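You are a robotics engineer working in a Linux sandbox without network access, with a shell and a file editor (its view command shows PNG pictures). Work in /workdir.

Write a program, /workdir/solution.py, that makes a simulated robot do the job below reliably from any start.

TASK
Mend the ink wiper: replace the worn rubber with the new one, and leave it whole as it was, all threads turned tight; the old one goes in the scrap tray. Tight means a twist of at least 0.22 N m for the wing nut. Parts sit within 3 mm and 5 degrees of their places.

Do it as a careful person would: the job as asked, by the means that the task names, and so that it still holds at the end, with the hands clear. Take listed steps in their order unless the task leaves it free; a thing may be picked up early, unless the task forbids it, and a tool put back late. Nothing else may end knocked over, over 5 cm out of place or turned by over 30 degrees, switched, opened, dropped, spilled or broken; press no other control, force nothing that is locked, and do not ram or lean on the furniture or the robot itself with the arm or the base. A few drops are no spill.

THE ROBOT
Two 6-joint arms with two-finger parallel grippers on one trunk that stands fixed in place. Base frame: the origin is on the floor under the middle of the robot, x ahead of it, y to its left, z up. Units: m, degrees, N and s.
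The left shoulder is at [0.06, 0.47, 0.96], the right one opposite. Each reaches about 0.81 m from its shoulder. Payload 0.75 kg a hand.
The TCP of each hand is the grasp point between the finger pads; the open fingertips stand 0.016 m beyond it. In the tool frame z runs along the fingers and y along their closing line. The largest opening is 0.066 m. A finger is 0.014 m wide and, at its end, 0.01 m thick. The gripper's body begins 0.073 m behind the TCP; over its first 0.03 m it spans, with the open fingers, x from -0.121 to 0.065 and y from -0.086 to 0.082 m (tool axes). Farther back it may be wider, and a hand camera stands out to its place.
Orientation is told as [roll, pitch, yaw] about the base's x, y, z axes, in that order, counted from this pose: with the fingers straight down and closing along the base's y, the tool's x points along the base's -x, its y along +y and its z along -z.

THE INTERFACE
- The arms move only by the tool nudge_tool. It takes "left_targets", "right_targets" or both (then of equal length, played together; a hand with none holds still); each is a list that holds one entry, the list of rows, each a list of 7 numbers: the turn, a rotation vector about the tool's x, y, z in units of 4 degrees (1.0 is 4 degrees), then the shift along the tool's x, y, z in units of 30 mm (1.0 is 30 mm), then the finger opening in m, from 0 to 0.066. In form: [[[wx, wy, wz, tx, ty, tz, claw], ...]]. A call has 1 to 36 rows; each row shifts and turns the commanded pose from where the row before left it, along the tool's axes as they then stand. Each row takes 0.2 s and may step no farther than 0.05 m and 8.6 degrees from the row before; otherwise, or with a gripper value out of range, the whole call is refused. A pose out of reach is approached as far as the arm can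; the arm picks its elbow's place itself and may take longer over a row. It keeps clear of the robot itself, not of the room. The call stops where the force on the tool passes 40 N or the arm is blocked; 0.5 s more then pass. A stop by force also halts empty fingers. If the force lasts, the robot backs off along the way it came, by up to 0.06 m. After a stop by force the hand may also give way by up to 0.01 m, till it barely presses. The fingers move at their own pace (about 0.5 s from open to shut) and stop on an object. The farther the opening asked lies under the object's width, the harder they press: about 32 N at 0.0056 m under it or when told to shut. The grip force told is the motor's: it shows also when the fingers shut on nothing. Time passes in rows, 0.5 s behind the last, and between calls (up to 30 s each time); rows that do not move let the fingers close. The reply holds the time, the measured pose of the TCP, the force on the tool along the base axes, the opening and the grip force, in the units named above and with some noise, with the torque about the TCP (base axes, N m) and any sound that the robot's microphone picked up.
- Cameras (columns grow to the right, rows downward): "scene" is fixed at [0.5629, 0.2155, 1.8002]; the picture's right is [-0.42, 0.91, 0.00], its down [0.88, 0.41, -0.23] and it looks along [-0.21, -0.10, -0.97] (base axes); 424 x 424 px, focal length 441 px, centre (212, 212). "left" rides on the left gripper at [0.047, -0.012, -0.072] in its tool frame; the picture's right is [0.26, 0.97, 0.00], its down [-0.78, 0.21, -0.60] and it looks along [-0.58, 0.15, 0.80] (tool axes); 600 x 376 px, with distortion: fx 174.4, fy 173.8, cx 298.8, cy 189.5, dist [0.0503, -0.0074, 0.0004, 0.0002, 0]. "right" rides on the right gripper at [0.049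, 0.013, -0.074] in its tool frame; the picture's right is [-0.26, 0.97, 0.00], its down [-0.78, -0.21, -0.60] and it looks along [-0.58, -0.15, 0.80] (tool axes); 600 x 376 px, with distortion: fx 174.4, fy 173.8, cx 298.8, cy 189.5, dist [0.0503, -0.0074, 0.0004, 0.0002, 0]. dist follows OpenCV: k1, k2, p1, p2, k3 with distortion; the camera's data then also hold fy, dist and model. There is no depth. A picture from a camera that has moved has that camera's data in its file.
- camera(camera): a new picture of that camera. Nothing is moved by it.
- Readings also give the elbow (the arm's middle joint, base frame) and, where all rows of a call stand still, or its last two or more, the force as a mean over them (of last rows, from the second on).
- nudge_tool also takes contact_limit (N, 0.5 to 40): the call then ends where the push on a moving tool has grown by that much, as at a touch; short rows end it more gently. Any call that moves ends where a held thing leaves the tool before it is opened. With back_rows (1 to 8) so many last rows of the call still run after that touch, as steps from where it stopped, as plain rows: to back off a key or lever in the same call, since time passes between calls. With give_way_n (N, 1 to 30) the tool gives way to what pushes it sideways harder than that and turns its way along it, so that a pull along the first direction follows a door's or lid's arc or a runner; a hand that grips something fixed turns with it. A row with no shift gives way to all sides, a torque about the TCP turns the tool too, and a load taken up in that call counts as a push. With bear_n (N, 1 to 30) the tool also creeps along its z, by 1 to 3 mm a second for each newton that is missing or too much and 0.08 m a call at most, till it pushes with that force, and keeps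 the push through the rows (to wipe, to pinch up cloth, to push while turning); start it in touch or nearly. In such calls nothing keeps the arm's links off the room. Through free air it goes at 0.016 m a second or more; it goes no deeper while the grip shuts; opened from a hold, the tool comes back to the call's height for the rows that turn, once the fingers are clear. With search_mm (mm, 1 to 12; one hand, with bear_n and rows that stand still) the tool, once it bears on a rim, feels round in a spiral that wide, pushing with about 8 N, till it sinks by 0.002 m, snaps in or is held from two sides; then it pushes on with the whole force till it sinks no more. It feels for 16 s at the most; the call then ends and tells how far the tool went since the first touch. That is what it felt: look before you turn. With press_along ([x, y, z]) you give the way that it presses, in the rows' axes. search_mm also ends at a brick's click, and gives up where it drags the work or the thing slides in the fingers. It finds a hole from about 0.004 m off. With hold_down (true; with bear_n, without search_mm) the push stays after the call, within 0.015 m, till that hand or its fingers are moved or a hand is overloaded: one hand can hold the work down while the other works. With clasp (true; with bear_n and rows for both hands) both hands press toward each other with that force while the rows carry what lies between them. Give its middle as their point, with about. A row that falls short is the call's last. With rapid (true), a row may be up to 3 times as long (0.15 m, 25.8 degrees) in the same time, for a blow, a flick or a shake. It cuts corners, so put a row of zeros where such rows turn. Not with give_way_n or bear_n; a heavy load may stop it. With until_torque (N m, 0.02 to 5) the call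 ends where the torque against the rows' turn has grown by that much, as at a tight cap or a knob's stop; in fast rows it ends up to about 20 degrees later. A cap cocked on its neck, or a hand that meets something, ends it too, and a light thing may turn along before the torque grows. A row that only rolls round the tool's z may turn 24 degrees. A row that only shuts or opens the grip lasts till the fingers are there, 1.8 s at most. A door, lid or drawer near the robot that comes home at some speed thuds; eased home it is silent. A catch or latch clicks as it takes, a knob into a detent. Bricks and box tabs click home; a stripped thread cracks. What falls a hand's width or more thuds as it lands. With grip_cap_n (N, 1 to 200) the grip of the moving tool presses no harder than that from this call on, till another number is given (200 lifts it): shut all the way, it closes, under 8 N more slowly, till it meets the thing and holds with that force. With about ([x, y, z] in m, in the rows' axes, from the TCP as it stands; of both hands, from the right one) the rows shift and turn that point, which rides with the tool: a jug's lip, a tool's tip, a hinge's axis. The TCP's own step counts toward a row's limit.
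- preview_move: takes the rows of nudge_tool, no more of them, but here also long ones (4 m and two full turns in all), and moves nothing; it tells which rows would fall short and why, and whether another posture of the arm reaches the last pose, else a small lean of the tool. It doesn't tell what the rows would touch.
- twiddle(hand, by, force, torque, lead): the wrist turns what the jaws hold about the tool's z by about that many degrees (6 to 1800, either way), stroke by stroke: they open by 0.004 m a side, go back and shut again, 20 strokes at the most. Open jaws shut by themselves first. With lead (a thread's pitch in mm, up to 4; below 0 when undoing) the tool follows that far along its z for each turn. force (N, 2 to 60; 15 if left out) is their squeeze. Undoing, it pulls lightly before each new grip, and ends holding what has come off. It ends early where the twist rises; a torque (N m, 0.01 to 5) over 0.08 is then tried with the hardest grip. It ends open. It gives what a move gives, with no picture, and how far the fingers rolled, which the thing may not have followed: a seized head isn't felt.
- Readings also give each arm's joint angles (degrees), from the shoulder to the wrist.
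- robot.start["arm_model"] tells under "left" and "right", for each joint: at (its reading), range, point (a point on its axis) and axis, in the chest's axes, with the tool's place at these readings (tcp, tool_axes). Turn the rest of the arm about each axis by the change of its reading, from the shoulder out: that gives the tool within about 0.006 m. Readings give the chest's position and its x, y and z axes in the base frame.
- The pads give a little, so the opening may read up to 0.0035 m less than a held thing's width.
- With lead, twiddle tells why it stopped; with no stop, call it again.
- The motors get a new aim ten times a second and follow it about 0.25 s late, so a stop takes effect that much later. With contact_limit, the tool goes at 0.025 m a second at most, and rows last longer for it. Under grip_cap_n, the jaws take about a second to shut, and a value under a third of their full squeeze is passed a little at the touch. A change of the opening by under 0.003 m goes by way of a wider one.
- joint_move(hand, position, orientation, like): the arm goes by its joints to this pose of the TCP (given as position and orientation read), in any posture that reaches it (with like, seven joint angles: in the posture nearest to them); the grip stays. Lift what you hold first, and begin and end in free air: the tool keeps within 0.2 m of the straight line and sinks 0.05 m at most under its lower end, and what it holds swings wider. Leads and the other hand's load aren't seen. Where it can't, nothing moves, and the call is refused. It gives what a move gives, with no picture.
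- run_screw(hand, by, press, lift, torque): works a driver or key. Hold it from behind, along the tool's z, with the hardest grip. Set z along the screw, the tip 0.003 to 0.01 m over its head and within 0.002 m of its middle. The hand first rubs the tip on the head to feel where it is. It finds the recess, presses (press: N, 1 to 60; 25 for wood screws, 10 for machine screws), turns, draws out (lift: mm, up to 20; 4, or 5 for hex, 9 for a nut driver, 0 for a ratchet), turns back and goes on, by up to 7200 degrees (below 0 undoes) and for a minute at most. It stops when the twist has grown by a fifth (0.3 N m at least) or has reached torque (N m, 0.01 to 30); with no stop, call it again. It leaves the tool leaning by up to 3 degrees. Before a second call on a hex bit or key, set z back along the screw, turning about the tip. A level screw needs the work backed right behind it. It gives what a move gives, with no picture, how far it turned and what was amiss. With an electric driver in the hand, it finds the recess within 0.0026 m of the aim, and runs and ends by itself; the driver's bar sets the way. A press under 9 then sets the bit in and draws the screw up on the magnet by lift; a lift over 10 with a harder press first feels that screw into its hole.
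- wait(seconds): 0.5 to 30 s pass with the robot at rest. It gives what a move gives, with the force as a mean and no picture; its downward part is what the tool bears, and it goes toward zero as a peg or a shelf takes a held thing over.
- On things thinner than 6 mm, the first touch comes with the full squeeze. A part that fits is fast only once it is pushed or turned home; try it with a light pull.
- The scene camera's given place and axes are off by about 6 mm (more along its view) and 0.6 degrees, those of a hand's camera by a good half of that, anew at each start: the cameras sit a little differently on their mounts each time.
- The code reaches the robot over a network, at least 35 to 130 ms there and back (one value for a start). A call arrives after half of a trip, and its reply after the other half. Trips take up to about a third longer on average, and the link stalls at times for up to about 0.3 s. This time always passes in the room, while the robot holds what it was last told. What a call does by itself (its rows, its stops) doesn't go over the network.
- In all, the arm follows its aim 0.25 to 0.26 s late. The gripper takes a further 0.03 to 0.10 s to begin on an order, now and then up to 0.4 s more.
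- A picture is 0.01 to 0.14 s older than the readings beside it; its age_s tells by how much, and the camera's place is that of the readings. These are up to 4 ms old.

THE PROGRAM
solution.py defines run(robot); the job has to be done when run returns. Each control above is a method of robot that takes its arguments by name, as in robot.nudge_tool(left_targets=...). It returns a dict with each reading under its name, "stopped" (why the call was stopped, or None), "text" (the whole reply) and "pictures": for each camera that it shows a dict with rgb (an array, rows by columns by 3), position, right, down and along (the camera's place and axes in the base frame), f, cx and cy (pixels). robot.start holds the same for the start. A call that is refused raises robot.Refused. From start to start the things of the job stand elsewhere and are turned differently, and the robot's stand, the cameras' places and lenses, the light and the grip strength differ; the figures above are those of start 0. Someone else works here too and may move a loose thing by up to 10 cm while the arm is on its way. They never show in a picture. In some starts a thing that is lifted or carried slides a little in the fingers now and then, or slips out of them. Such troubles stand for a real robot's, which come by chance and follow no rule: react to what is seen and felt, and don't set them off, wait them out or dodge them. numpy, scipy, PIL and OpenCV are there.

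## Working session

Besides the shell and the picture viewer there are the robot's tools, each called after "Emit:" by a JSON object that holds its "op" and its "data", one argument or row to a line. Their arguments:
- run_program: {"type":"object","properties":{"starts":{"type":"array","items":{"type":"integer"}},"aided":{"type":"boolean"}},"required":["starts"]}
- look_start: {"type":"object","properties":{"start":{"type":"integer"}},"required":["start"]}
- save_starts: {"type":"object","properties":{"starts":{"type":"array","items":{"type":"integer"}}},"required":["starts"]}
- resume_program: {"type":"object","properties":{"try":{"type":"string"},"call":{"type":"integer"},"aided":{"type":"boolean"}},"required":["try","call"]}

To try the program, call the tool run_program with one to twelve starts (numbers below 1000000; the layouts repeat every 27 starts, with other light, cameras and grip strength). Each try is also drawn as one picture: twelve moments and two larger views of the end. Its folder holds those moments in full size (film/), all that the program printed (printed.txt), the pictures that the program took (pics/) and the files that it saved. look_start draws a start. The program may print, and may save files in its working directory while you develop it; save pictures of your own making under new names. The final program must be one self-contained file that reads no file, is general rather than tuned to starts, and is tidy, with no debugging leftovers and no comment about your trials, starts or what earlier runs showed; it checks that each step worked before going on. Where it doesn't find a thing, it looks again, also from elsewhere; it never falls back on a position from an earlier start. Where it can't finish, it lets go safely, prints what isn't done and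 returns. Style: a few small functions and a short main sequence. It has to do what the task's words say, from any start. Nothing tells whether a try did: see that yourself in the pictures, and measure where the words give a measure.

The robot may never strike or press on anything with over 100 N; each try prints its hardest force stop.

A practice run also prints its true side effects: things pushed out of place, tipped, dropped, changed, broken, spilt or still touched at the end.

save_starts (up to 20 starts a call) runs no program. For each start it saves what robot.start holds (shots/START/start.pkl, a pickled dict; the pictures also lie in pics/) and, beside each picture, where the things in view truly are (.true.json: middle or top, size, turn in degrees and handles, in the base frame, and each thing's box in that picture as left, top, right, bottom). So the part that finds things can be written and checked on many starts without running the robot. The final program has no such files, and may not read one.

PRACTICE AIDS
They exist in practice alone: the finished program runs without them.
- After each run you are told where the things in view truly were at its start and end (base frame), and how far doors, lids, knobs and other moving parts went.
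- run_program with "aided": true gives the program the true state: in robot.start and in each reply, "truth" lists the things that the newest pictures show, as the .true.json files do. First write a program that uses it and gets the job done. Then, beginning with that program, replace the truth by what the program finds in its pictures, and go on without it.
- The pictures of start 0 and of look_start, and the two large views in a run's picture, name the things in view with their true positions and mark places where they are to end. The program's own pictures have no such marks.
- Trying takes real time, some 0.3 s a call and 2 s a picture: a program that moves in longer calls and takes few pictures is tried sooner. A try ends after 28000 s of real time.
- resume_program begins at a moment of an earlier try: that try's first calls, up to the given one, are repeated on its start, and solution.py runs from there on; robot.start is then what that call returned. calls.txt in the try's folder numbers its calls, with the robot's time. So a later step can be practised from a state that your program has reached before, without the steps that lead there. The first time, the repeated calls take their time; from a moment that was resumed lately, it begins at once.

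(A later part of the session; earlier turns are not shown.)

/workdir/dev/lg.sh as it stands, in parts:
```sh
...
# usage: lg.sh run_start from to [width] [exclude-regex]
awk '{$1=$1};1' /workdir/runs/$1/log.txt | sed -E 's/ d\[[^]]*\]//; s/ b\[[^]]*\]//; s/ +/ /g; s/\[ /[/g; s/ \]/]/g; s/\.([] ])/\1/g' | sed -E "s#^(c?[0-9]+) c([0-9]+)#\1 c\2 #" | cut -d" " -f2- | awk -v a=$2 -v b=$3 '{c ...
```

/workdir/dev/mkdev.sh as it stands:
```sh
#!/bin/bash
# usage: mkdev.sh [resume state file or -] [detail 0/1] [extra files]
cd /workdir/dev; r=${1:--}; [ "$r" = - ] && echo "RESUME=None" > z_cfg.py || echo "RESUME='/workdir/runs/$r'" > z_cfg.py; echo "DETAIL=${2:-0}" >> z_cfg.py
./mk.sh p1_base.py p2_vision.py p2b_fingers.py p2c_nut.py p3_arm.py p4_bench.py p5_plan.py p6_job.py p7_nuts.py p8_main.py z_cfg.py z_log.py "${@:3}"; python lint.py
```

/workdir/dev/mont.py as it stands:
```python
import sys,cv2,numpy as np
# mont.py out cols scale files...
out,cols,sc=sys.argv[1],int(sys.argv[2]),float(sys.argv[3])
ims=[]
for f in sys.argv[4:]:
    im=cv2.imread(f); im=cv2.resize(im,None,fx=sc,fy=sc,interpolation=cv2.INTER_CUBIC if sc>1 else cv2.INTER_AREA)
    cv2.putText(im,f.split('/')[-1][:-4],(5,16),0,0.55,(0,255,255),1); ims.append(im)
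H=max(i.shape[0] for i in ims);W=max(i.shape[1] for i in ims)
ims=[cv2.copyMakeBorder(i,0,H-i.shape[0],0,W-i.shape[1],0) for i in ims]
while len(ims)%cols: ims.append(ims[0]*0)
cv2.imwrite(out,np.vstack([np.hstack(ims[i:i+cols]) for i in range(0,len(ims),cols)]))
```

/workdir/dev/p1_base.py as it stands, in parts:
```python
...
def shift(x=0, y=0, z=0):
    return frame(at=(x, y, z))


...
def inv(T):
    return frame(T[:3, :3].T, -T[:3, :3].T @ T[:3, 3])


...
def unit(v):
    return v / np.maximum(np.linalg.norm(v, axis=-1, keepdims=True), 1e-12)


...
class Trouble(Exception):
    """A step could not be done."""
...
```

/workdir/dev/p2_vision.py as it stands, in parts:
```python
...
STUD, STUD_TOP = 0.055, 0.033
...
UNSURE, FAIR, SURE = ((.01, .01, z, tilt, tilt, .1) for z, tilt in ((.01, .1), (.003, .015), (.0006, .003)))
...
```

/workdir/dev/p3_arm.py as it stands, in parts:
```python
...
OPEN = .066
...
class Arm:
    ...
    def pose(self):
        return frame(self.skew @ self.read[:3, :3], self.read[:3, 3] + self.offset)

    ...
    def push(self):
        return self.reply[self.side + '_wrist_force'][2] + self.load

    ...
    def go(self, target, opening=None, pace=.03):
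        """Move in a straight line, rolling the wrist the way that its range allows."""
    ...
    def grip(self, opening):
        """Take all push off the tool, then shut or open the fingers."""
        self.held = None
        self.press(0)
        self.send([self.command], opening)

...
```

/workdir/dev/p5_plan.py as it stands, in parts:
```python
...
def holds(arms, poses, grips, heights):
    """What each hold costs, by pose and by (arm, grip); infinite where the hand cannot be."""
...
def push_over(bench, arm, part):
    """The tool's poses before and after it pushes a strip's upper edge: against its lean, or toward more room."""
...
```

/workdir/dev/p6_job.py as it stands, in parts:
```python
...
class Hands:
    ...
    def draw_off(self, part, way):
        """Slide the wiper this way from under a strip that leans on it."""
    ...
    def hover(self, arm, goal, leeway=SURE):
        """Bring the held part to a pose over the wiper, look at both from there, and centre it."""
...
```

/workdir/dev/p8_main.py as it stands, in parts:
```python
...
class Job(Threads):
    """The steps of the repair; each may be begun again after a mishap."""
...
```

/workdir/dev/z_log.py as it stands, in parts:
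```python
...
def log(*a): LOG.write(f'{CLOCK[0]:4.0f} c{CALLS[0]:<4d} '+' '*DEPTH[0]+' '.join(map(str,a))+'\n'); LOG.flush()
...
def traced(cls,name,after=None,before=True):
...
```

```bash
cd /workdir/dev; tail -5 ../runs/048_start1028/log.txt; cat > z_lean.py <<'P'
# ---- practice only: lean a strip on the studs on purpose, to try the recovery
traced(Job,'draw_off')
DONE=set()
def lean(self,arm):
    p=arm.held; DONE.add(p); rng=np.random.default_rng(int(abs(arm.read[0,3])*1e6))
    self.hover(arm,shift(0,-.045,STUD_TOP+.02),FAIR)
    y=-rng.uniform(.006,.012)
    arm.go(self.bench.wiper.pose@shift(0,y,STUD_TOP+.012)@inv(arm.hold),pace=.01)
    log('LEAN',p.name,y)
    hold=arm.hold; arm.grip(min(arm.width+.014,OPEN)); arm.go(shift(z=.03)@arm.pose); arm.grip(0); arm.held,arm.hold=p,shift(z=.03)@hold; arm.adrift=True
    raise Trouble('leaned on purpose')
_take=Job.take
def take(self,part,leg):
    _take(self,part,leg)
    if part is self.bench.worn and part not in DONE and self.holds(part): lean(self,leg.arm)
Job.take=take
_seat=Job.seat
def seat(self,arm):
    if arm.held not in DONE: lean(self,arm)
    _seat(self,arm)
Job.seat=seat
_topple=Job.topple
def topple(self,arm,part):
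    start,end=push_over(self.bench,arm,part); push=(end-start)[:3,3]
    log('push',push*1000,'landing',end[0,3]+push[0]/2,'edge',self.bench.edge,'slope',part.pose[2,1])
    self.draw_off(part,-unit(push))
Job.topple=topple
_fit=Job.fit
def fit(self,part):
    if part is self.bench.bar: raise KeyboardInterrupt
    _fit(self,part)
Job.fit=fit
P
./mkdev.sh - 0 z_lean.py
```

```text
    self.mount = inv(self.pose) @ View(robot.start['pictures'][side]).pose
                                       ~~~~~~~~~~~~~~~~~~~~~~~^^^^^^
KeyError: 'left'

   0 c0    END real 0
undefined set()
unused [] ['_topple']
```

Emit:
{"op": "run_program", "data": {
  "starts": [1028,1029,1024,1033,1017,1022],
  "aided": true
}}

```text
start 1028: the program ran to its end; ended at 1830 s after 1573 calls; force stops 0; side effects: none; picture: runs/049_start1028/film.png
truly, at the start (base frame, m): wiper handle middle [0.485, 0.014, 0.767], turned -114.0 degrees; new rubber middle [0.527, 0.165, 0.761], turned 179.0 degrees; clamp bar middle [0.463, 0.024, 0.772], turned -114.0 degrees; wing nut middle [0.486, 0.074, 0.785], turned -114.0 degrees; wing nut middle [0.441, -0.026, 0.785], turned -114.0 degrees; worn rubber middle [0.453, 0.029, 0.764], turned -114.0 degrees; tray top [0.481, -0.182, 0.754], turned -81.0 degrees; spares board middle [0.432, 0.28, 0.759], turned -89.0 degrees; scrap tray middle [0.481, -0.182, 0.765], turned -81.0 degrees
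truly, at the end (base frame, m): wiper handle middle [0.448, -0.018, 0.767], turned -104.0 degrees; new rubber middle [0.415, -0.01, 0.773], turned -104.0 degrees; clamp bar middle [0.632, -0.23, 0.754], turned -122.0 degrees; wing nut middle [0.563, 0.226, 0.759], turned 88.0 degrees; wing nut middle [0.458, -0.286, 0.759], turned 1.0 degrees; worn rubber middle [0.478, -0.184, 0.758], turned -171.0 degrees; tray top [0.481, -0.182, 0.754], turned -81.0 degrees; cardboard sheet middle [0.425, -0.54, 0.752], turned -90.0 degrees; masking tape wad middle [0.482, -0.515, 0.758], turned -115.0 degrees; bottle cap middle [0.604, -0.553, 0.89], turned -162.0 degrees; cardboard disc middle [0.533, -0.51, 0.751], turned -90.0 degrees; rubber band middle [0.53, -0.455, 0.754], turned -90.0 degrees; rubber band middle [0.536, -0.563, 0.752], turned -90.0 degrees; rubber band middle [0.532, -0.451, 0.752], turned -90.0 degrees; rubber band middle [0.539, -0.45, 0.755], turned -90.0 degrees; masking tape wad middle [0.544, -0.579, 0.759], turned -138.0 degrees
Beginning again: the fingers did not close on the new rubber
Beginning again: leaned on purpose
Beginning again: leaned on purpose
Beginning again: the new rubber leans too near the edge of the bench
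Beginning again: there is no way to move the wing nut
Beginning again: the new rubber leans too near the edge of the bench
Beginning again: there is no way to push the new rubber over
Beginning again: the new rubber leans too near the edge of the bench
Beginning again: the new rubber leans too near the edge of the bench
Beginning again: there is no way to push the new rubber over
Beginning again: the new rubber leans too near the edge of the bench
Beginning again: the new rubber leans too near the edge of the bench
Beginning again: there is no way to push the new rubber over
Beginning again: the new rubber leans too near the edge of the bench
Beginning again: there is no way to push the new rubber over
Beginning again: the new rubber leans too near the edge of the bench
Stopped: the work on the new rubber keeps failing. Not done: fit new rubber, fit clamp bar, fasten wing nut, fasten wing nut, throw_out worn rubber, put_back wiper

start 1029: the program ran to its end; ended at 1490 s after 1332 calls; force stops 0; side effects: none; picture: runs/049_start1029/film.png
truly, at the start (base frame, m): wiper handle middle [0.406, 0.033, 0.767], turned -75.0 degrees; new rubber middle [0.418, 0.33, 0.772], turned -117.0 degrees; clamp bar middle [0.383, 0.027, 0.772], turned -75.0 degrees; wing nut middle [0.369, 0.08, 0.785], turned -75.0 degrees; wing nut middle [0.397, -0.026, 0.785], turned -75.0 degrees; worn rubber middle [0.372, 0.024, 0.764], turned -75.0 degrees; tray top [0.43, -0.169, 0.754], turned -77.0 degrees; scrap tray middle [0.43, -0.169, 0.765], turned -77.0 degrees; spares board middle [0.405, 0.333, 0.759], turned -85.0 degrees; rubber band middle [0.459, -0.331, 0.751], turned -90.0 degrees; cord offcut middle [0.511, -0.332, 0.752]; foam offcut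 middle [0.635, 0.344, 0.752]; flowered cloth middle [0.643, 0.412, 0.753]; cloth scrap middle [0.526, 0.508, 0.751]; rubber band middle [0.489, -0.4, 0.755], turned -90.0 degrees; rubber band middle [0.482, -0.401, 0.752], turned -90.0 degrees
truly, at the end (base frame, m): wiper handle middle [0.405, 0.04, 0.767], turned -74.0 degrees; new rubber middle [0.542, 0.053, 0.754], turned -22.0 degrees; clamp bar middle [0.512, 0.174, 0.754], turned 0.0 degrees; wing nut middle [0.509, 0.279, 0.759], turned 85.0 degrees; wing nut middle [0.48, -0.338, 0.759], turned -2.0 degrees; worn rubber middle [0.372, 0.03, 0.773], turned -74.0 degrees; tray top [0.43, -0.169, 0.754], turned -77.0 degrees; cardboard sheet middle [0.375, -0.49, 0.752], turned -90.0 degrees; masking tape wad middle [0.432, -0.465, 0.758], turned -115.0 degrees; bottle cap middle [0.554, -0.503, 0.89], turned -162.0 degrees; rubber band middle [0.486, -0.513, 0.752], turned -90.0 degrees; masking tape wad middle [0.494, -0.529, 0.759], turned -138.0 degrees; spares board middle [0.405, 0.333, 0.759], turned -85.0 degrees; rubber band middle [0.495, -0.517, 0.751], turned -90.0 degrees; ink bottle middle [0.554, -0.503, 0.822], turned -162.0 degrees; rubber band middle [0.48, -0.405, 0.754], turned -90.0 degrees
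Beginning again: the right arm was stopped: stopped in row 1 (right hand): the held thing left the tool; the commanded pose is now the measured one
Beginning again: leaned on purpose
Beginning again: there is no way to push the worn rubber over
Beginning again: there is no way to push the worn rubber over
Beginning again: there is no way to push the worn rubber over
Beginning again: there is no way to push the worn rubber over
Beginning again: there is no way to push the worn rubber over
Beginning again: there is no way to push the worn rubber over
Beginning again: there is no way to push the worn rubber over
Beginning again: there is no way to push the worn rubber over
Beginning again: there is no way to push the worn rubber over
Beginning again: there is no way to push the worn rubber over
Beginning again: there is no way to push the worn rubber over
Beginning again: there is no way to push the worn rubber over
Beginning again: the left arm was stopped: stopped in row 2 (left hand): the held thing left the tool; the commanded pose is now the measured one
Stopped: the work on the worn rubber keeps failing. Not done: remove worn rubber, fit new rubber, fit clamp bar, fasten wing nut, fasten wing nut, throw_out worn rubber, put_back wiper

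start 1024: the program ran to its end; ended at 1200 s after 951 calls; force stops 0; side effects: none; picture: runs/049_start1024/film.png
truly, at the start (base frame, m): wiper handle middle [0.543, 0.116, 0.767], turned -71.0 degrees; new rubber middle [0.394, 0.346, 0.771], turned 139.0 degrees; clamp bar middle [0.521, 0.109, 0.772], turned -71.0 degrees; wing nut middle [0.503, 0.161, 0.785], turned -71.0 degrees; wing nut middle [0.539, 0.057, 0.785], turned -71.0 degrees; worn rubber middle [0.51, 0.105, 0.764], turned -71.0 degrees; tray top [0.465, -0.125, 0.754], turned -94.0 degrees; spares board middle [0.433, 0.402, 0.759], turned -97.0 degrees; scrap tray middle [0.465, -0.125, 0.765], turned -94.0 degrees
truly, at the end (base frame, m): wiper handle middle [0.49, 0.069, 0.767], turned -115.0 degrees; new rubber middle [0.458, 0.084, 0.764], turned -115.0 degrees; clamp bar middle [0.589, 0.273, 0.754], turned 135.0 degrees; wing nut middle [0.378, 0.229, 0.759], turned -1.0 degrees; wing nut middle [0.497, 0.229, 0.759], turned -1.0 degrees; worn rubber middle [0.462, -0.121, 0.758], turned 177.0 degrees; tray top [0.465, -0.125, 0.754], turned -94.0 degrees; cardboard sheet middle [0.425, -0.44, 0.752], turned -90.0 degrees; spares board middle [0.434, 0.403, 0.759], turned -97.0 degrees; masking tape wad middle [0.482, -0.415, 0.758], turned -115.0 degrees; masking tape wad middle [0.544, -0.479, 0.759], turned -138.0 degrees; ink bottle middle [0.604, -0.453, 0.822], turned -162.0 degrees; bottle cap middle [0.672, -0.495, 0.89], turned -162.0 degrees; rubber band middle [0.509, -0.281, 0.751], turned -90.0 degrees
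Beginning again: leaned on purpose
Beginning again: there is no way to move the worn rubber
Beginning again: leaned on purpose

start 1033: the program ran to its end; ended at 1067 s after 888 calls; force stops 0; side effects: none; picture: runs/049_start1033/film.png
truly, at the start (base frame, m): wiper handle middle [0.503, 0.075, 0.767], turned -103.0 degrees; new rubber middle [0.51, 0.34, 0.77], turned 22.0 degrees; clamp bar middle [0.48, 0.08, 0.772], turned -103.0 degrees; wing nut middle [0.492, 0.134, 0.785], turned -103.0 degrees; wing nut middle [0.467, 0.027, 0.785], turned -103.0 degrees; worn rubber middle [0.468, 0.083, 0.764], turned -103.0 degrees; tray top [0.59, -0.094, 0.754], turned -89.0 degrees; scrap tray middle [0.59, -0.094, 0.765], turned -89.0 degrees; rubber band middle [0.609, -0.281, 0.751], turned -90.0 degrees
truly, at the end (base frame, m): wiper handle middle [0.541, 0.163, 0.767], turned -107.0 degrees; new rubber middle [0.508, 0.173, 0.764], turned -107.0 degrees; clamp bar middle [0.557, 0.56, 0.754], turned -31.0 degrees; wing nut middle [0.465, 0.236, 0.759], turned 2.0 degrees; wing nut middle [0.468, 0.528, 0.759], turned 47.0 degrees; worn rubber middle [0.589, -0.093, 0.758], turned -179.0 degrees; tray top [0.59, -0.094, 0.754], turned -89.0 degrees; cardboard sheet middle [0.525, -0.44, 0.752], turned -90.0 degrees; spares board middle [0.549, 0.382, 0.759], turned -107.0 degrees
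Beginning again: leaned on purpose
Beginning again: leaned on purpose

start 1017: the program ran to its end; ended at 1083 s after 916 calls; force stops 0; side effects: none; picture: runs/049_start1017/film.png
truly, at the start (base frame, m): wiper handle middle [0.426, -0.118, 0.767], turned -103.0 degrees; new rubber middle [0.372, 0.15, 0.769], turned -117.0 degrees; clamp bar middle [0.403, -0.113, 0.772], turned -103.0 degrees; wing nut middle [0.415, -0.059, 0.785], turned -103.0 degrees; wing nut middle [0.391, -0.166, 0.785], turned -103.0 degrees; worn rubber middle [0.392, -0.11, 0.764], turned -103.0 degrees; tray top [0.399, -0.327, 0.754], turned -73.0 degrees; spares board middle [0.404, 0.185, 0.759], turned -96.0 degrees; scrap tray middle [0.399, -0.327, 0.765], turned -73.0 degrees; foam offcut middle [0.635, 0.194, 0.752]; rubber band middle [0.458, -0.481, 0.751], turned -90.0 degrees; cord offcut middle [0.511, -0.482, 0.752]; flowered cloth middle [0.643, 0.261, 0.753]; jar lid middle [0.564, -0.526, 0.813], turned -90.0 degrees
truly, at the end (base frame, m): wiper handle middle [0.373, -0.064, 0.767], turned -103.0 degrees; new rubber middle [0.339, -0.057, 0.764], turned -103.0 degrees; clamp bar middle [0.588, -0.283, 0.754], turned -105.0 degrees; wing nut middle [0.32, -0.222, 0.759], turned 1.0 degrees; wing nut middle [0.41, -0.191, 0.759], turned 44.0 degrees; worn rubber middle [0.397, -0.329, 0.758], turned -163.0 degrees; tray top [0.399, -0.327, 0.754], turned -73.0 degrees; cardboard sheet middle [0.375, -0.64, 0.752], turned -90.0 degrees; masking tape wad middle [0.432, -0.615, 0.758], turned -115.0 degrees; rubber band middle [0.458, -0.481, 0.751], turned -90.0 degrees; bottle cap middle [0.554, -0.653, 0.89], turned -162.0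 degrees; rubber band middle [0.48, -0.555, 0.754], turned -90.0 degrees; rubber band middle [0.482, -0.551, 0.752], turned -90.0 degrees; rubber band middle [0.489, -0.55, 0.755], turned -90.0 degrees; rubber band middle [0.488, -0.549, 0.751], turned -90.0 degrees; cardboard disc middle [0.483, -0.61, 0.751], turned -90.0 degrees
Beginning again: leaned on purpose
Beginning again: the worn rubber leans too near the edge of the bench
Beginning again: the wiper is not where it was
Beginning again: the wiper is not where it was
Beginning again: the left arm was stopped: stopped in row 8 (left hand): the held thing left the tool; the commanded pose is now the measured one

start 1022: the program ran to its end; ended at 1716 s after 1315 calls; force stops 0; side effects: none; picture: runs/049_start1022/film.png
truly, at the start (base frame, m): wiper handle middle [0.431, -0.103, 0.767], turned -42.0 degrees; new rubber middle [0.458, 0.165, 0.769], turned -86.0 degrees; clamp bar middle [0.416, -0.12, 0.772], turned -42.0 degrees; wing nut middle [0.375, -0.084, 0.785], turned -42.0 degrees; wing nut middle [0.457, -0.157, 0.785], turned -42.0 degrees; worn rubber middle [0.408, -0.129, 0.764], turned -42.0 degrees; tray top [0.454, -0.328, 0.754], turned -86.0 degrees; spares board middle [0.438, 0.196, 0.759], turned -101.0 degrees; scrap tray middle [0.454, -0.328, 0.765], turned -86.0 degrees
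truly, at the end (base frame, m): wiper handle middle [0.443, -0.003, 0.767], turned -35.0 degrees; new rubber middle [0.404, 0.405, 0.754], turned 135.0 degrees; clamp bar middle [0.63, -0.206, 0.754], turned -164.0 degrees; wing nut middle [0.462, -0.226, 0.759], turned 2.0 degrees; wing nut middle [0.374, -0.223, 0.759], turned -4.0 degrees; worn rubber middle [0.42, -0.041, 0.773], turned -27.0 degrees; tray top [0.454, -0.328, 0.754], turned -86.0 degrees; cardboard sheet middle [0.425, -0.64, 0.752], turned -90.0 degrees; masking tape wad middle [0.482, -0.615, 0.758], turned -115.0 degrees; rubber band middle [0.508, -0.481, 0.751], turned -90.0 degrees; rubber band middle [0.53, -0.555, 0.754], turned -90.0 degrees; rubber band middle [0.532, -0.551, 0.752], turned -90.0 degrees; scrap tray middle [0.454, -0.328, 0.765], turned -86.0 degrees; rubber band middle [0.539, -0.55, 0.755], turned -90.0 degrees; bottle cap middle [0.604, -0.653, 0.89], turned -162.0 degrees; rubber band middle [0.538, -0.549, 0.751], turned -90.0 degrees
Beginning again: leaned on purpose
Beginning again: the worn rubber leans too near the edge of the bench
Beginning again: the worn rubber leans too near the edge of the bench
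Beginning again: the worn rubber leans too near the edge of the bench
Beginning again: the worn rubber leans too near the edge of the bench
Beginning again: the worn rubber leans too near the edge of the bench
Beginning again: the worn rubber leans too near the edge of the bench
Beginning again: there is no way to push the worn rubber over
Beginning again: there is no way to push the worn rubber over
Beginning again: there is no way to push the worn rubber over
Beginning again: there is no way to push the worn rubber over
Beginning again: there is no way to push the worn rubber over
Beginning again: there is no way to push the worn rubber over
Beginning again: there is no way to push the worn rubber over
Stopped: the work on the worn rubber keeps failing. Not done: remove worn rubber, fit new rubber, fit clamp bar, fasten wing nut, fasten wing nut, throw_out worn rubber, put_back wiper
```

```bash
cd /workdir/dev; for s in 1028 1029 1024 1033 1017 1022; do echo "#### $s"; awk '/LEAN/{n=0} /LEAN/,0{ if ($0 ~ /LEAN|locate (worn|new)|push|wiper_leg|TROUBLE|draw_off$|leg |closed/ && n++<11) print }' ../runs/049_start$s/log.txt | sed -E 's/ +/ /g; s/\[ /[/g; s/ \]/]/g; s/\.([] ])/\1/g' | cut -c1-170; done
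```

```text
#### 1028
 792 c679 LEAN worn rubber -0.009597769245509946
 815 c696 locate worn rubber [-0.4 9.5 28.7 20.4 -0.2 0.1] s0.95 n169 k15 [353.7 -6.5 778.7 -100.5] worn[349 -3 777]y-103.0t21
 815 c696 leg right g0.3 [471.3 -195 758 -169.4] True
 820 c698 locate worn rubber [0.4 1.7 3.1 0.5 -1.8 -0.1] s0.96 n110 k5 [354.2 -7.2 782.2 -100.9] worn[349 -3 777]y-103.0t21
 822 c700 locate worn rubber [-1.3 -0.2 0.2 0.2 0.2 0] s0.92 n100 k5 [354.2 -6 782.3 -100.8] worn[349 -3 777]y-103.0t21
 843 c723 closed w49.0 [-9 -12.4 14]
 847 c729 leg right g0.3 [471.3 -195 758 -169.4] True
 876 c756 locate worn rubber [1.9 1 -3.5 -0 -1.7 -0.2] s0.95 n167 k1 [469.5 -196.3 754.5 -169.6] worn[478 -184 758]y-171.0t0
 885 c761 locate new rubber [-0.1 -0.6 -0.9 0.2 -0.4 -0] s1.00 n232 k1 [591.4 166 749.9 -63] new[586 163 754]y-63.0t0
 885 c761 leg left g0.4 [353.4 -6.2 760 -101.8] True
 890 c763 locate new rubber [-1.2 1.3 1.9 -1.1 0.5 1] s1.00 n169 k1 [592 167.6 751.9 -62.1] new[586 163 754]y-63.0t0
 928 c800 LEAN new rubber -0.011781936193502155
 948 c815 locate new rubber [-3.2 11.4 30.3 43.6 -0.2 0] s0.99 n220 k26 [352 -6.9 780.3 -96.1] new[348 -4 775]y-103.0t44
 948 c815 push [-66.6 13.7 0] landing 0.27369972488154165 edge 0.33028202488652586 slope 0.6920570335464865
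 952 c817 wiper_leg right g4.2 [-2.4 60.8 0 0 0 0]
 981 c845 closed w30.9 [11.1 47.6 30.7]
1004 c863 locate new rubber [-8 65.3 33.6 56.7 -1.5 -1.2] s0.95 n243 k57 [417.4 -12.5 783.6 -93.5] new[415 -10 773]y-104.0t57
1004 c863 push [-66.2 15.7 0] landing 0.3307475345504144 edge 0.33028202488652586 slope 0.8341072874200232
1011 c865 TROUBLE the new rubber leans too near the edge of the bench
1020 c872 leg right g5.2 [417.4 -13.4 760 -103.3] True
1032 c881 leg right g5.2 [417.4 -13.4 760 -103.3] True
1037 c883 leg right g0.9 [615.3 -240 750 -120] False
#### 1029
 633 c573 LEAN worn rubber -0.0077900515555507635
 655 c590 locate worn rubber [4.2 0.7 29.3 55.8 0 0.5] s0.97 n194 k26 [378.4 39.8 779.3 -68.4] worn[372 30 773]y-74.0t56
 659 c592 locate worn rubber [-0.5 -1 -1.3 0.1 -0.2 0.1] s0.97 n183 k5 [378.7 40.3 779.6 -68.4] worn[372 30 773]y-74.0t56
 668 c599 leg right g5.2 [650.5 -116.1 750 -165] False
 675 c601 leg left g0.0 [377.5 495 750 0] False
 698 c629 closed w32.4 [-0.1 -0.2 24.4]
 701 c634 leg left g0.0 [512.5 285 750 90] False
 730 c659 locate worn rubber [-0.3 -1.9 -1 -0.3 -0.1 0.2] s0.97 n188 k5 [378.4 40.4 779.2 -68.5] worn[372 30 773]y-74.0t56
 732 c661 locate worn rubber [0.3 -1.5 -1.3 -0.3 0.1 0.1] s0.97 n183 k5 [378.5 40.1 779.2 -68.4] worn[372 30 773]y-74.0t56
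 740 c668 leg right g5.2 [650.5 -116.1 750 -165] False
 745 c670 locate new rubber [2.8 9.7 5 1.7 -0.1 -0.7] s0.95 n211 k1 [432.8 328 767 -116.7] new[418 330 772]y-117.0t0
#### 1024
 702 c577 LEAN worn rubber -0.006861194103505125
 738 c598 locate worn rubber [13.7 -4 30.9 50.4 4.1 10.7] s0.92 n110 k26 [388.8 75.1 780.9 -92.1] worn[375 84 773]y-100.0t50
 738 c598 push [-67 11.4 0] landing 0.30839209030781445 edge 0.34005249012442984 slope 0.7719234159269351
 742 c600 wiper_leg left g4.6 [-10.1 60 0 0 0 8]
 762 c618 closed w29.7 [-15.8 49.8 29.4]
 786 c638 locate worn rubber [43.8 57 1.5 0 -0.2 5.2] s0.87 n196 k62 [437.7 22.4 751.5 -94.5] worn[422 32 754]y-95.0t0
 796 c640 locate worn rubber [2.3 0.5 -3.6 2.1 -0.8 -0.7] s0.83 n111 k62 [438 20.1 748 -95.2] worn[422 32 754]y-95.0t0
 807 c642 locate worn rubber [13.2 119 19.6 -7.4 1.8 6.6] s0.66 n110 k62 [503.9 42 769.6 -92.8] worn[422 32 754]y-95.0t0
 819 c644 locate worn rubber [1.2 0.4 1.7 0.2 -2.2 -0.6] s0.93 n121 k5 [438.1 21.1 748.8 -95.1] worn[422 32 754]y-95.0t0
 832 c651 leg left g0.0 [381.6 45 750 -90] False
 832 c651 leg left g0.0 [381.6 45 750 -90] False
1074 c843 LEAN new rubber -0.011283176464975245
1096 c858 locate new rubber [-4.9 0.1 22.6 42.7 0.2 -1.5] s1.00 n163 k26 [421 92.4 772.6 -108.9] new[404 103 770]y-115.0t42
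1096 c858 push [-61.7 28.5 0] landing 0.3490780714314915 edge 0.34005249012442984 slope 0.6741200064033566
1100 c860 wiper_leg left g0.8 [-6.9 40.6 0 0 0 0]
1115 c873 closed w29.7 [-9.9 48.6 31.7]
1135 c890 locate new rubber [-6.8 18.8 6.1 2.2 0.8 12.9] s0.93 n206 k1 [441.2 90.8 756.1 -101.9] new[424 101 760]y-103.0t8
1135 c890 leg left g0.0 [470.8 74.9 760 -114.1] True
1139 c892 locate new rubber [-1.2 0.5 -3 6 -1.9 -0.9] s0.99 n177 k5 [442.1 91.9 755.4 -102.7] new[424 101 760]y-103.0t8
1141 c894 locate new rubber [-0.1 -0.2 0.9 1 -0.1 0.2] s1.00 n173 k5 [441.8 92.1 756.3 -102.4] new[424 101 760]y-103.0t8
1155 c908 closed w49.7 [-6.7 -10.5 15.5]
1159 c914 leg left g0.0 [470.8 74.9 760 -114.1] True
#### 1033
 720 c596 LEAN worn rubber -0.00699093853163444
 750 c615 locate worn rubber [20.5 -7.2 29.7 50.4 2.2 1.9] s0.97 n115 k26 [426.1 86.6 779.7 -87.5] worn[419 98 771]y-94.0t47
 750 c615 push [-67.9 4.4 0] landing 0.3448344423294846 edge 0.43397430013998506 slope 0.7686276365642102
 754 c617 wiper_leg left g4.6 [4.6 50.8 0 0 0 8]
 779 c641 closed w32.0 [-14.6 47.7 27.4]
 809 c667 locate worn rubber [-4.3 10.7 -7 0.6 0.6 4.9] s0.96 n187 k1 [437.2 90 743 -88.9] worn[427 97 754]y-89.0t0
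 809 c667 leg right g2.0 [587.4 -113.4 758 -179.4] True
 820 c671 locate worn rubber [1.2 0.9 -1.4 0.3 0.1 -0.6] s0.99 n217 k1 [438.1 88.9 750 -89.4] worn[427 97 754]y-89.0t0
 822 c673 locate worn rubber [-0.5 0.2 0.1 0.3 0 -0.1] s1.00 n215 k5 [438.3 89.4 750 -89.5] worn[427 97 754]y-89.0t0
 841 c693 closed w49.8 [59.9 -11.1 17.3]
 847 c701 leg right g2.0 [587.4 -113.4 758 -179.4] True
 978 c812 LEAN new rubber -0.01011068315331371
 999 c827 locate new rubber [-2.6 -6.8 10.8 14.7 -0.2 -0.2] s0.99 n156 k5 [501.2 168.2 760.8 -106] new[493 182 760]y-107.0t15
 999 c827 leg left g0.0 [515.6 159.3 760 -106.8] True
1006 c829 locate new rubber [-3.3 -0.2 -3.4 -0.6 0.5 0.7] s1.00 n233 k5 [502.9 171.2 757 -105.3] new[493 182 760]y-107.0t15
1008 c831 locate new rubber [-0.5 0.6 0.7 0.3 0.2 0.2] s0.99 n159 k5 [503.4 171.6 757.9 -105.1] new[493 182 760]y-107.0t15
1019 c843 closed w49.2 [7.1 -11.4 19.2]
1023 c849 leg left g0.0 [515.6 159.3 760 -106.8] True
1062 c885 locate new rubber [0.2 -0.9 -0.7 -0.5 0.7 -0.4] s0.97 n219 k1 [516.6 158.6 759 -106.7] new[508 173 764]y-107.0t0
#### 1017
 612 c517 LEAN worn rubber -0.006753234407155343
 633 c534 locate worn rubber [0.2 -6.2 26.5 45.9 1.7 3.3] s0.91 n130 k26 [288.7 -55 776.5 -92.3] worn[286 -65 771]y-98.0t47
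 633 c534 push [67.3 -9.6 0] landing 0.37524382128741074 edge 0.2660219859126237 slope 0.7215716927259418
 637 c536 TROUBLE the worn rubber leans too near the edge of the bench
 640 c538 locate worn rubber [-0.7 0.4 -0.3 0.1 -0.2 0.1] s0.88 n134 k62 [289.1 -54.4 776.6 -92.4] worn[286 -65 771]y-98.0t47
 651 c540 locate worn rubber [-0.4 2.3 0.4 -0.1 -0.5 0] s0.97 n171 k5 [290.5 -54.3 778.5 -92.6] worn[286 -65 771]y-98.0t47
 651 c540 push [-67.2 10.1 0] landing 0.21474325022008994 edge 0.2660219859126237 slope 0.7198466818472823
 656 c542 TROUBLE the worn rubber leans too near the edge of the bench
 664 c549 leg right g3.8 [494.9 -153 750 105] False
 670 c551 locate new rubber [7.2 2.5 6.6 1.9 -5.7 4.9] s0.98 n233 k1 [371.4 147.3 768.6 -115] new[372 150 769]y-117.0t5
 670 c551 leg left g1.1 [569 101.1 750 -15] False
#### 1022
 622 c501 LEAN worn rubber -0.009192130336858787
 646 c518 locate worn rubber [1.8 4.8 28.7 51.6 -0.5 0.2] s0.92 n132 k26 [405.3 -45.9 778.7 -41.2] worn[390 -67 774]y-44.0t52
 646 c518 push [-47.7 -48.5 0] landing 0.34775433089855334 edge 0.3358942794667569 slope 0.7845467902474681
 650 c520 TROUBLE the worn rubber leans too near the edge of the bench
 652 c522 locate worn rubber [-0.3 -0.1 -0.2 0.3 -0.2 0.1] s0.94 n142 k5 [405.1 -45.7 778.2 -41] worn[390 -67 774]y-44.0t52
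 652 c522 push [-47.7 -48.5 0] landing 0.3473602941195106 edge 0.3358942794667569 slope 0.7889460324054776
 655 c524 TROUBLE the worn rubber leans too near the edge of the bench
 664 c531 leg right g4.8 [630.9 -170.7 750 -120] False
 670 c533 leg right g0.0 [545.9 -210 750 0] False
 690 c551 closed w32.6 [-0.3 -0.3 20.9]
 694 c557 leg right g0.0 [545.9 -210 750 0] False
```

```bash
cd /workdir/dev; for s in 1028 1029 1022; do ls ../runs/049_start$s/pics | grep png | sort -n | sed 's/.png//; s/_left/L/; s/_right/R/; s/_scene/S/' | awk '$1+0>540 && $1+0<1000' | tr '\n' ' '; echo; done; sed -n 1,30p dbg.py
```

```text
561R 578R 591R 599R 608R 611R 612R 629R 633S 635R 637R 639R 661R 682R 685S 687R 689R 691R 693R 723R 728R 742S 744R 746R 748R 750R 779R 807R 810S 812L 814L 816L 846L 850L 865S 867R 869R 871R 873R 916R 918R 925S 927R 934S 936R 938R 940R 961R 981R 984R 986R 993S 995L 997L 999L 
542L 564L 568S 570R 572R 574R 576R 615R 619R 634S 636R 638R 640R 647S 649L 651L 653L 682L 702L 706R 708R 710R 717S 719L 721L 723L 741L 766L 770R 772R 774R 781S 783L 785L 787L 818L 843L 847R 849R 851R 858S 860L 863L 865L 890L 913L 917R 919R 921R 928S 930L 933L 935L 961L 982L 986R 988R 990R 997S 999R 
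543R 547R 562S 564R 566R 568R 570R 572R 579S 581R 583R 585R 605R 624R 626R 628R 630R 632R 634R 642S 644R 646R 648R 663R 683R 685R 687R 689R 691R 693R 700S 702R 705R 707R 728R 750R 752R 754R 756R 758R 761R 763R 765R 767R 774S 776R 778R 780R 796R 816R 818R 820R 822R 824R 826R 828R 830R 832R 840S 842R 844R 846R 864R 881R 883R 885R 888R 890R 892R 894R 896R 903S 905L 907L 909L 937L 953L 958R 960R 962R 966L 968L 999L 
import pickle,sys,glob,json
for f in ('p1_base.py','p2_vision.py','p2b_fingers.py','p2c_nut.py','p3_arm.py','p4_bench.py','p5_plan.py'): exec(open('/workdir/dev/'+f).read())
np.set_printoptions(suppress=True,linewidth=200,precision=2)
def toolpose(rep,h): return shift(*rep[h+'_position'])@turn('xyz',rep[h+'_orientation'])@DOWN
def overlay(view,bodies,sc=3,im=None,crop=True,pad=25):
    if im is None: im=cv2.resize(np.clip(view.rgb[:,:,::-1],0,255).astype(np.uint8),None,fx=sc,fy=sc,interpolation=cv2.INTER_CUBIC)
    al=[]
    for k,(boxes,pose) in enumerate(bodies):
        P,n,ch,alone=expected_edges(view,boxes,pose,[b for j,b in enumerate(bodies) if j!=k])
        P=P[:,:3]
        if not len(P): continue
        uv=view.pixels(apply(pose,P)); off,met=snap(view,uv,n,ch,2); al.append(uv)
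        for q,m,o in zip(uv,met,off):
            cv2.circle(im,tuple(np.round(((q+.5)*sc-.5)*16).astype(int)),20,(255,0,0) if m and abs(o)<1 else (0,0,255) if m else (255,0,255),-1,cv2.LINE_AA,4)
    if crop and al:
        al=np.vstack(al); lo=np.maximum(al.min(0)-pad,0)*sc; hi=(al.max(0)+pad)*sc
        im=im[int(lo[1]):int(hi[1]),int(lo[0]):int(hi[0])]
    return im
def sheet(ims,cols,out='/workdir/dev/a.png',size=None):
    if size: ims=[cv2.resize(i,None,fx=min(size/i.shape[0],size/i.shape[1]),fy=min(size/i.shape[0],size/i.shape[1]),interpolation=cv2.INTER_AREA) for i in ims]
    H=max(i.shape[0] for i in ims);W=max(i.shape[1] for i in ims)
    ims=[cv2.copyMakeBorder(i,0,H-i.shape[0],0,W-i.shape[1],0) for i in ims]
    while len(ims)%cols: ims.append(ims[0]*0)
    cv2.imwrite(out,np.vstack([np.hstack(ims[i:i+cols]) for i in range(0,len(ims),cols)]))
def six(T): return np.r_[T[:3,3]*1000,np.degrees(rotvec(T))]
def load(path):
    d=json.load(open(path[:-4]+'.json')); d['rgb']=cv2.imread(path)[:,:,::-1]; return View(d)
class Run:
    def __init__(s,d):
        s.d=d if d.startswith('/') else glob.glob('/workdir/runs/'+d+'*')[0]; s.S=pickle.load(open(s.d+'/shots.pkl','rb'))
```

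```bash
cd /workdir/runs; python /workdir/dev/mont.py /workdir/dev/m0.png 3 0.8 049_start1028/pics/865_scene.png 049_start1028/pics/867_right.png 049_start1028/pics/873_right.png 049_start1028/pics/916_right.png 049_start1029/pics/634_scene.png 049_start1029/pics/638_right.png 049_start1022/pics/562_scene.png 049_start1022/pics/566_right.png 049_start1022/pics/568_right.png
```

```text
(no output)
```

View /workdir/dev/m0.png

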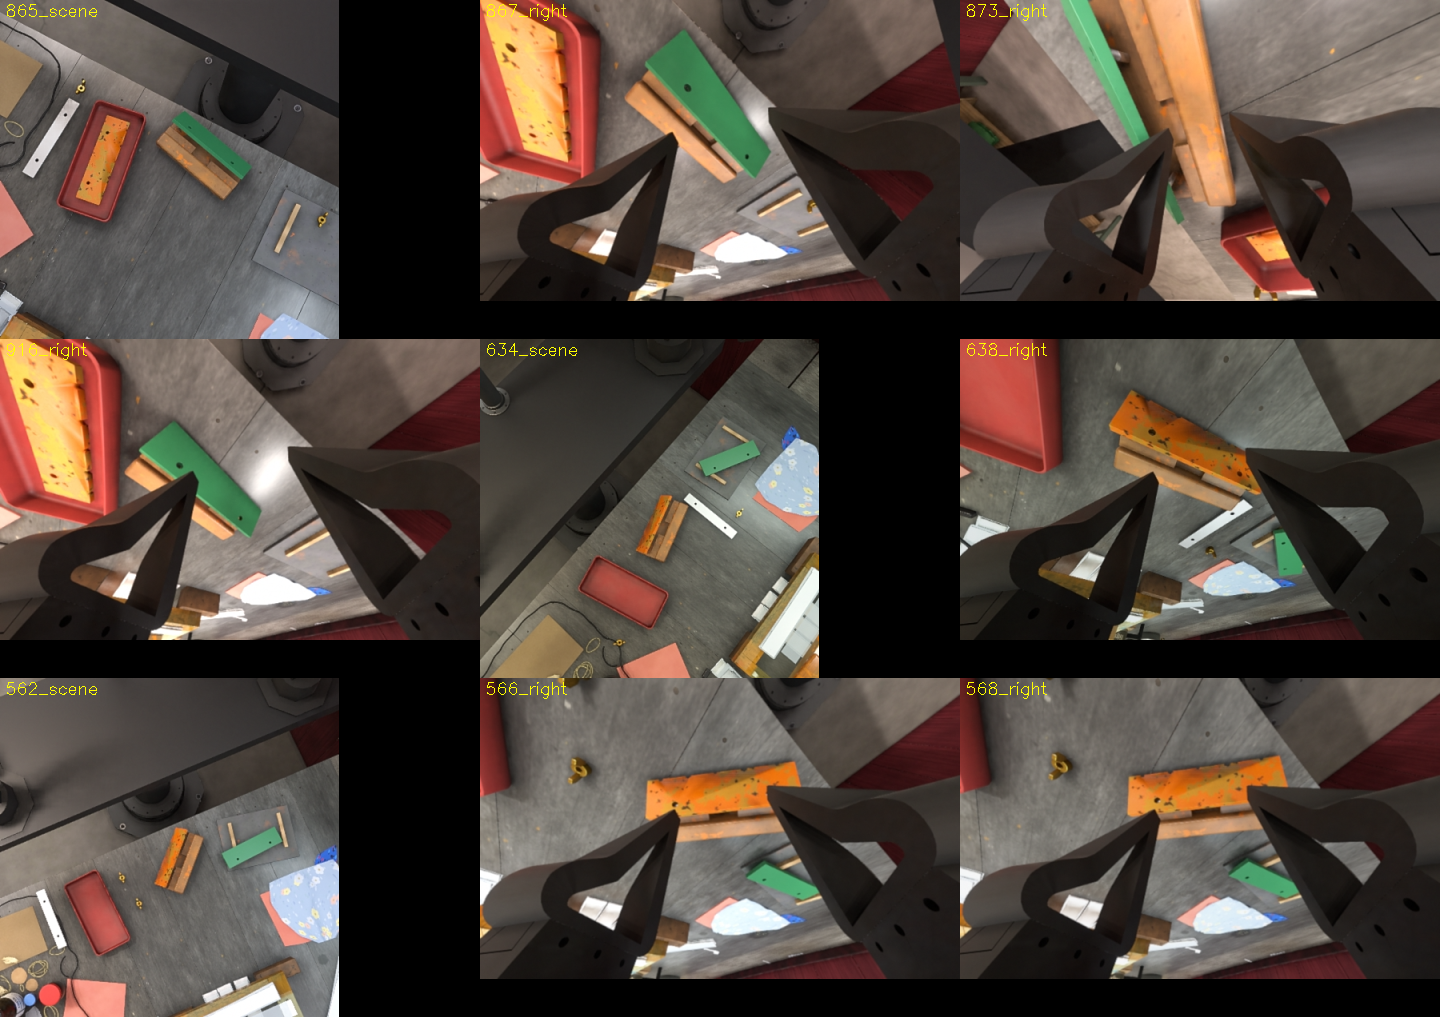

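```bash
cd /workdir/dev; cat plansim2.py; nproc
```

```text
"""Offline run of the planning from real first states. usage: plansim2.py seed jig chaos [layouts...]"""
exec(open('/workdir/dev/dbg.py').read())
for f in ('p6_job.py','p7_nuts.py','p8_main.py'): exec(open('/workdir/dev/'+f).read())
import time
cv2.setNumThreads(1)
INIT=pickle.load(open('init.pkl','rb')); ims=[]; seed=int(sys.argv[1]); JIG=float(sys.argv[2]); CHAOS=float(sys.argv[3]); LAYS=list(map(int,sys.argv[4:]))
Arm.go=lambda *a,**k:None
POOL=[pickle.load(open(i['state'],'rb'))['arms'] for i in INIT if 'state5.' not in i['state']]
class R:
    class Refused(Exception): pass
def noise(d=.002,a=1.2): return shift(*rng.normal(0,d,2))@turn('z',rng.normal(0,a))
def draw(b,p,c): cv2.drawContours(im,cv2.findContours((relief([(b.shape(p),p.pose)],0)>BENCH).astype(np.uint8),1,1)[0],-1,c,2)
def tag(p): return {'wiper':'W','worn rubber':'old','new rubber':'new','clamp bar':'bar','wing nut':'nut'}[p.name]
class Sim(Job):
    def true_up(self,w):
        b=self.bench
        for p,d in zip(b.parts,S['parts']): p.__dict__.update(pickle.loads(pickle.dumps(d)))
        for a,d in zip(self.arms,S['arms']): a.__dict__.update(d); a.skew0=POOL[rng.integers(len(POOL))][int(a.side=='right')]['skew']; a.offset=a.offset+rng.normal(0,.004,3)*(1,1,0)
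        b.edge=S['edge']; b.chart(v); self.true_new=I['new']
        for p in (b.wiper,b.tray)+((b.new,) if I['new'][2,3]<BENCH+.003 and abs(I['new'][2,1])+abs(I['new'][2,0])<.04 else ()):
            old=p.pose
            if p is b.new: continue
            g=b.rests(p,np.array([flat(old,BENCH)@noise(JIG,JIG*500) for _ in range(20)]),.003)
            if len(g) and JIG: p.pose=g[0]
        im[b.clutter]=im[b.clutter]//2+np.array([120,0,0],np.uint8)
    def survey(self,*s):
        for a in self.arms:
            if hasattr(a,'skew0'): a.skew=turn('xy',rng.normal(0,1,2))[:3,:3]@a.skew0
    def examine(self,p):
        b=self.bench
        if p is b.new and self.true_new is not None: p.pose,self.true_new=self.true_new,None
        if p.seat is not None and not p.mounted and rng.random()<CHAOS and p is not b.worn:
            g=b.rests(p,np.array([shift(*rng.uniform(-.07,.07,2))@flat(p.pose,BENCH)@noise(0,20) for _ in range(30)]),.002)
            if len(g): p.pose=g[0]; out.append('(moved)')
        return min(self.arms,key=lambda a:gap(shift(*a.shoulder),b.place(p)))
    def retire(self,*a): pass
    def free_hands(self): pass
    def lower(self): pass
    def topple(self,arm,part): push_over(self.bench,arm,part); part.pose=flat(part.pose,BENCH); out.append('TOPPLE')
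    def take(self,part,leg):
        arm,grip=leg.arm,leg.grip; arm.refuge=leg.goal if part.mounted or not leg.last else flat(part.pose,part.pose[2,3])
        if part is self.bench.new: self.true_new=None
        part.pose=self.bench.place(part); part.mounted=False; arm.held,arm.hold=part,inv(grip.pose)@noise(.001,.7); out.append(f'{tag(part)}:{arm.side[0]}{grip.cost:.1f}')
        arm.read=frame(arm.skew.T@(part.pose@grip.pose)[:3,:3],(part.pose@grip.pose)[:3,3]-arm.offset)
    def lay(self,arm,goal):
        p=arm.held
        if p is self.bench.wiper: out[-1]+=f'({gap(goal,p.pose)*1000:.0f},{angle(goal,p.pose):.0f})'
        p.pose=goal@noise(); arm.held=None; draw(self.bench,p,{'W':(0,255,255),'old':(0,128,255),'new':(0,255,0)}.get(tag(p),(255,255,255)))
    def seat(self,arm): arm.held.mounted=True; arm.held=None; out[-1]+='S'
    start_nut=seat
    def approach(self,nut,*a):
        arm=min(self.arms,key=lambda a:nut_effort(a,self.bench.place(nut))); e=nut_effort(arm,self.bench.place(nut))
        if np.isinf(e): raise NoWay('a wing nut is out of reach')
        return arm,e
    def unscrew(self,nut):
        arm,e=self.approach(nut); self.take(nut,Leg(arm,min((g for g,in NUT_GRIPS[:2]),key=lambda g:abs(arm.roll_for(self.bench.place(nut)@g.pose))),self.bench.place(nut),False,0)); out[-1]=f'U{arm.side[0]}{e:.1f}'
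    def run_down(self,nut): arm,e=self.approach(nut); out[-1]+=f'{arm.side[0]}{e:.1f}'
    def tighten(self,nut): nut.tight=True
    def withdraw(self):
        b=self.bench; out.append(f'home {gap(b.wiper.pose,self.home)*1000:.0f},{angle(b.wiper.pose,self.home):.0f}')
        for p in b.parts:
            if not p.mounted: draw(b,p,(255,0,255))
exec(open('simhook.py').read())
Job=Sim; _print=print
def print(*a):
    t=' '.join(map(str,a)).replace('Beginning again: ','!').replace('there is no way to move the ','noway ').replace('The wiper is mended.','OK')[:40]
    out.append(t)
for seed,(k,I) in product(range(seed,seed+99),enumerate(INIT)):
    if LAYS and I['layout'] not in LAYS or 'state5.' in I['state'] and I['layout'] not in (5,7,9): continue
    S=pickle.load(open(I['state'],'rb')); rng=np.random.default_rng(k+100*seed); r=R(); r.start=S['start']; out=[]; t=time.time()
    v=load(I['scene'])
    im=np.clip(plan(v,MAP,MAP_HALF,MAP_GRAIN)[0][:,:,::-1],0,255).astype(np.uint8).copy()
    run(r); _print(f"{seed}_{k} L{I['layout']}",'GOOD' if 'OK' in out else 'FAIL',sum(o[0]=='!' for o in out),len([o for o in out if o[0] not in '!(']),' '.join(out),f'[{time.time()-t:.0f}s]',flush=True)
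    if 'OK' not in out: cv2.imwrite(f'simfail_{seed}_{k}.png',im[::-1])
2
```

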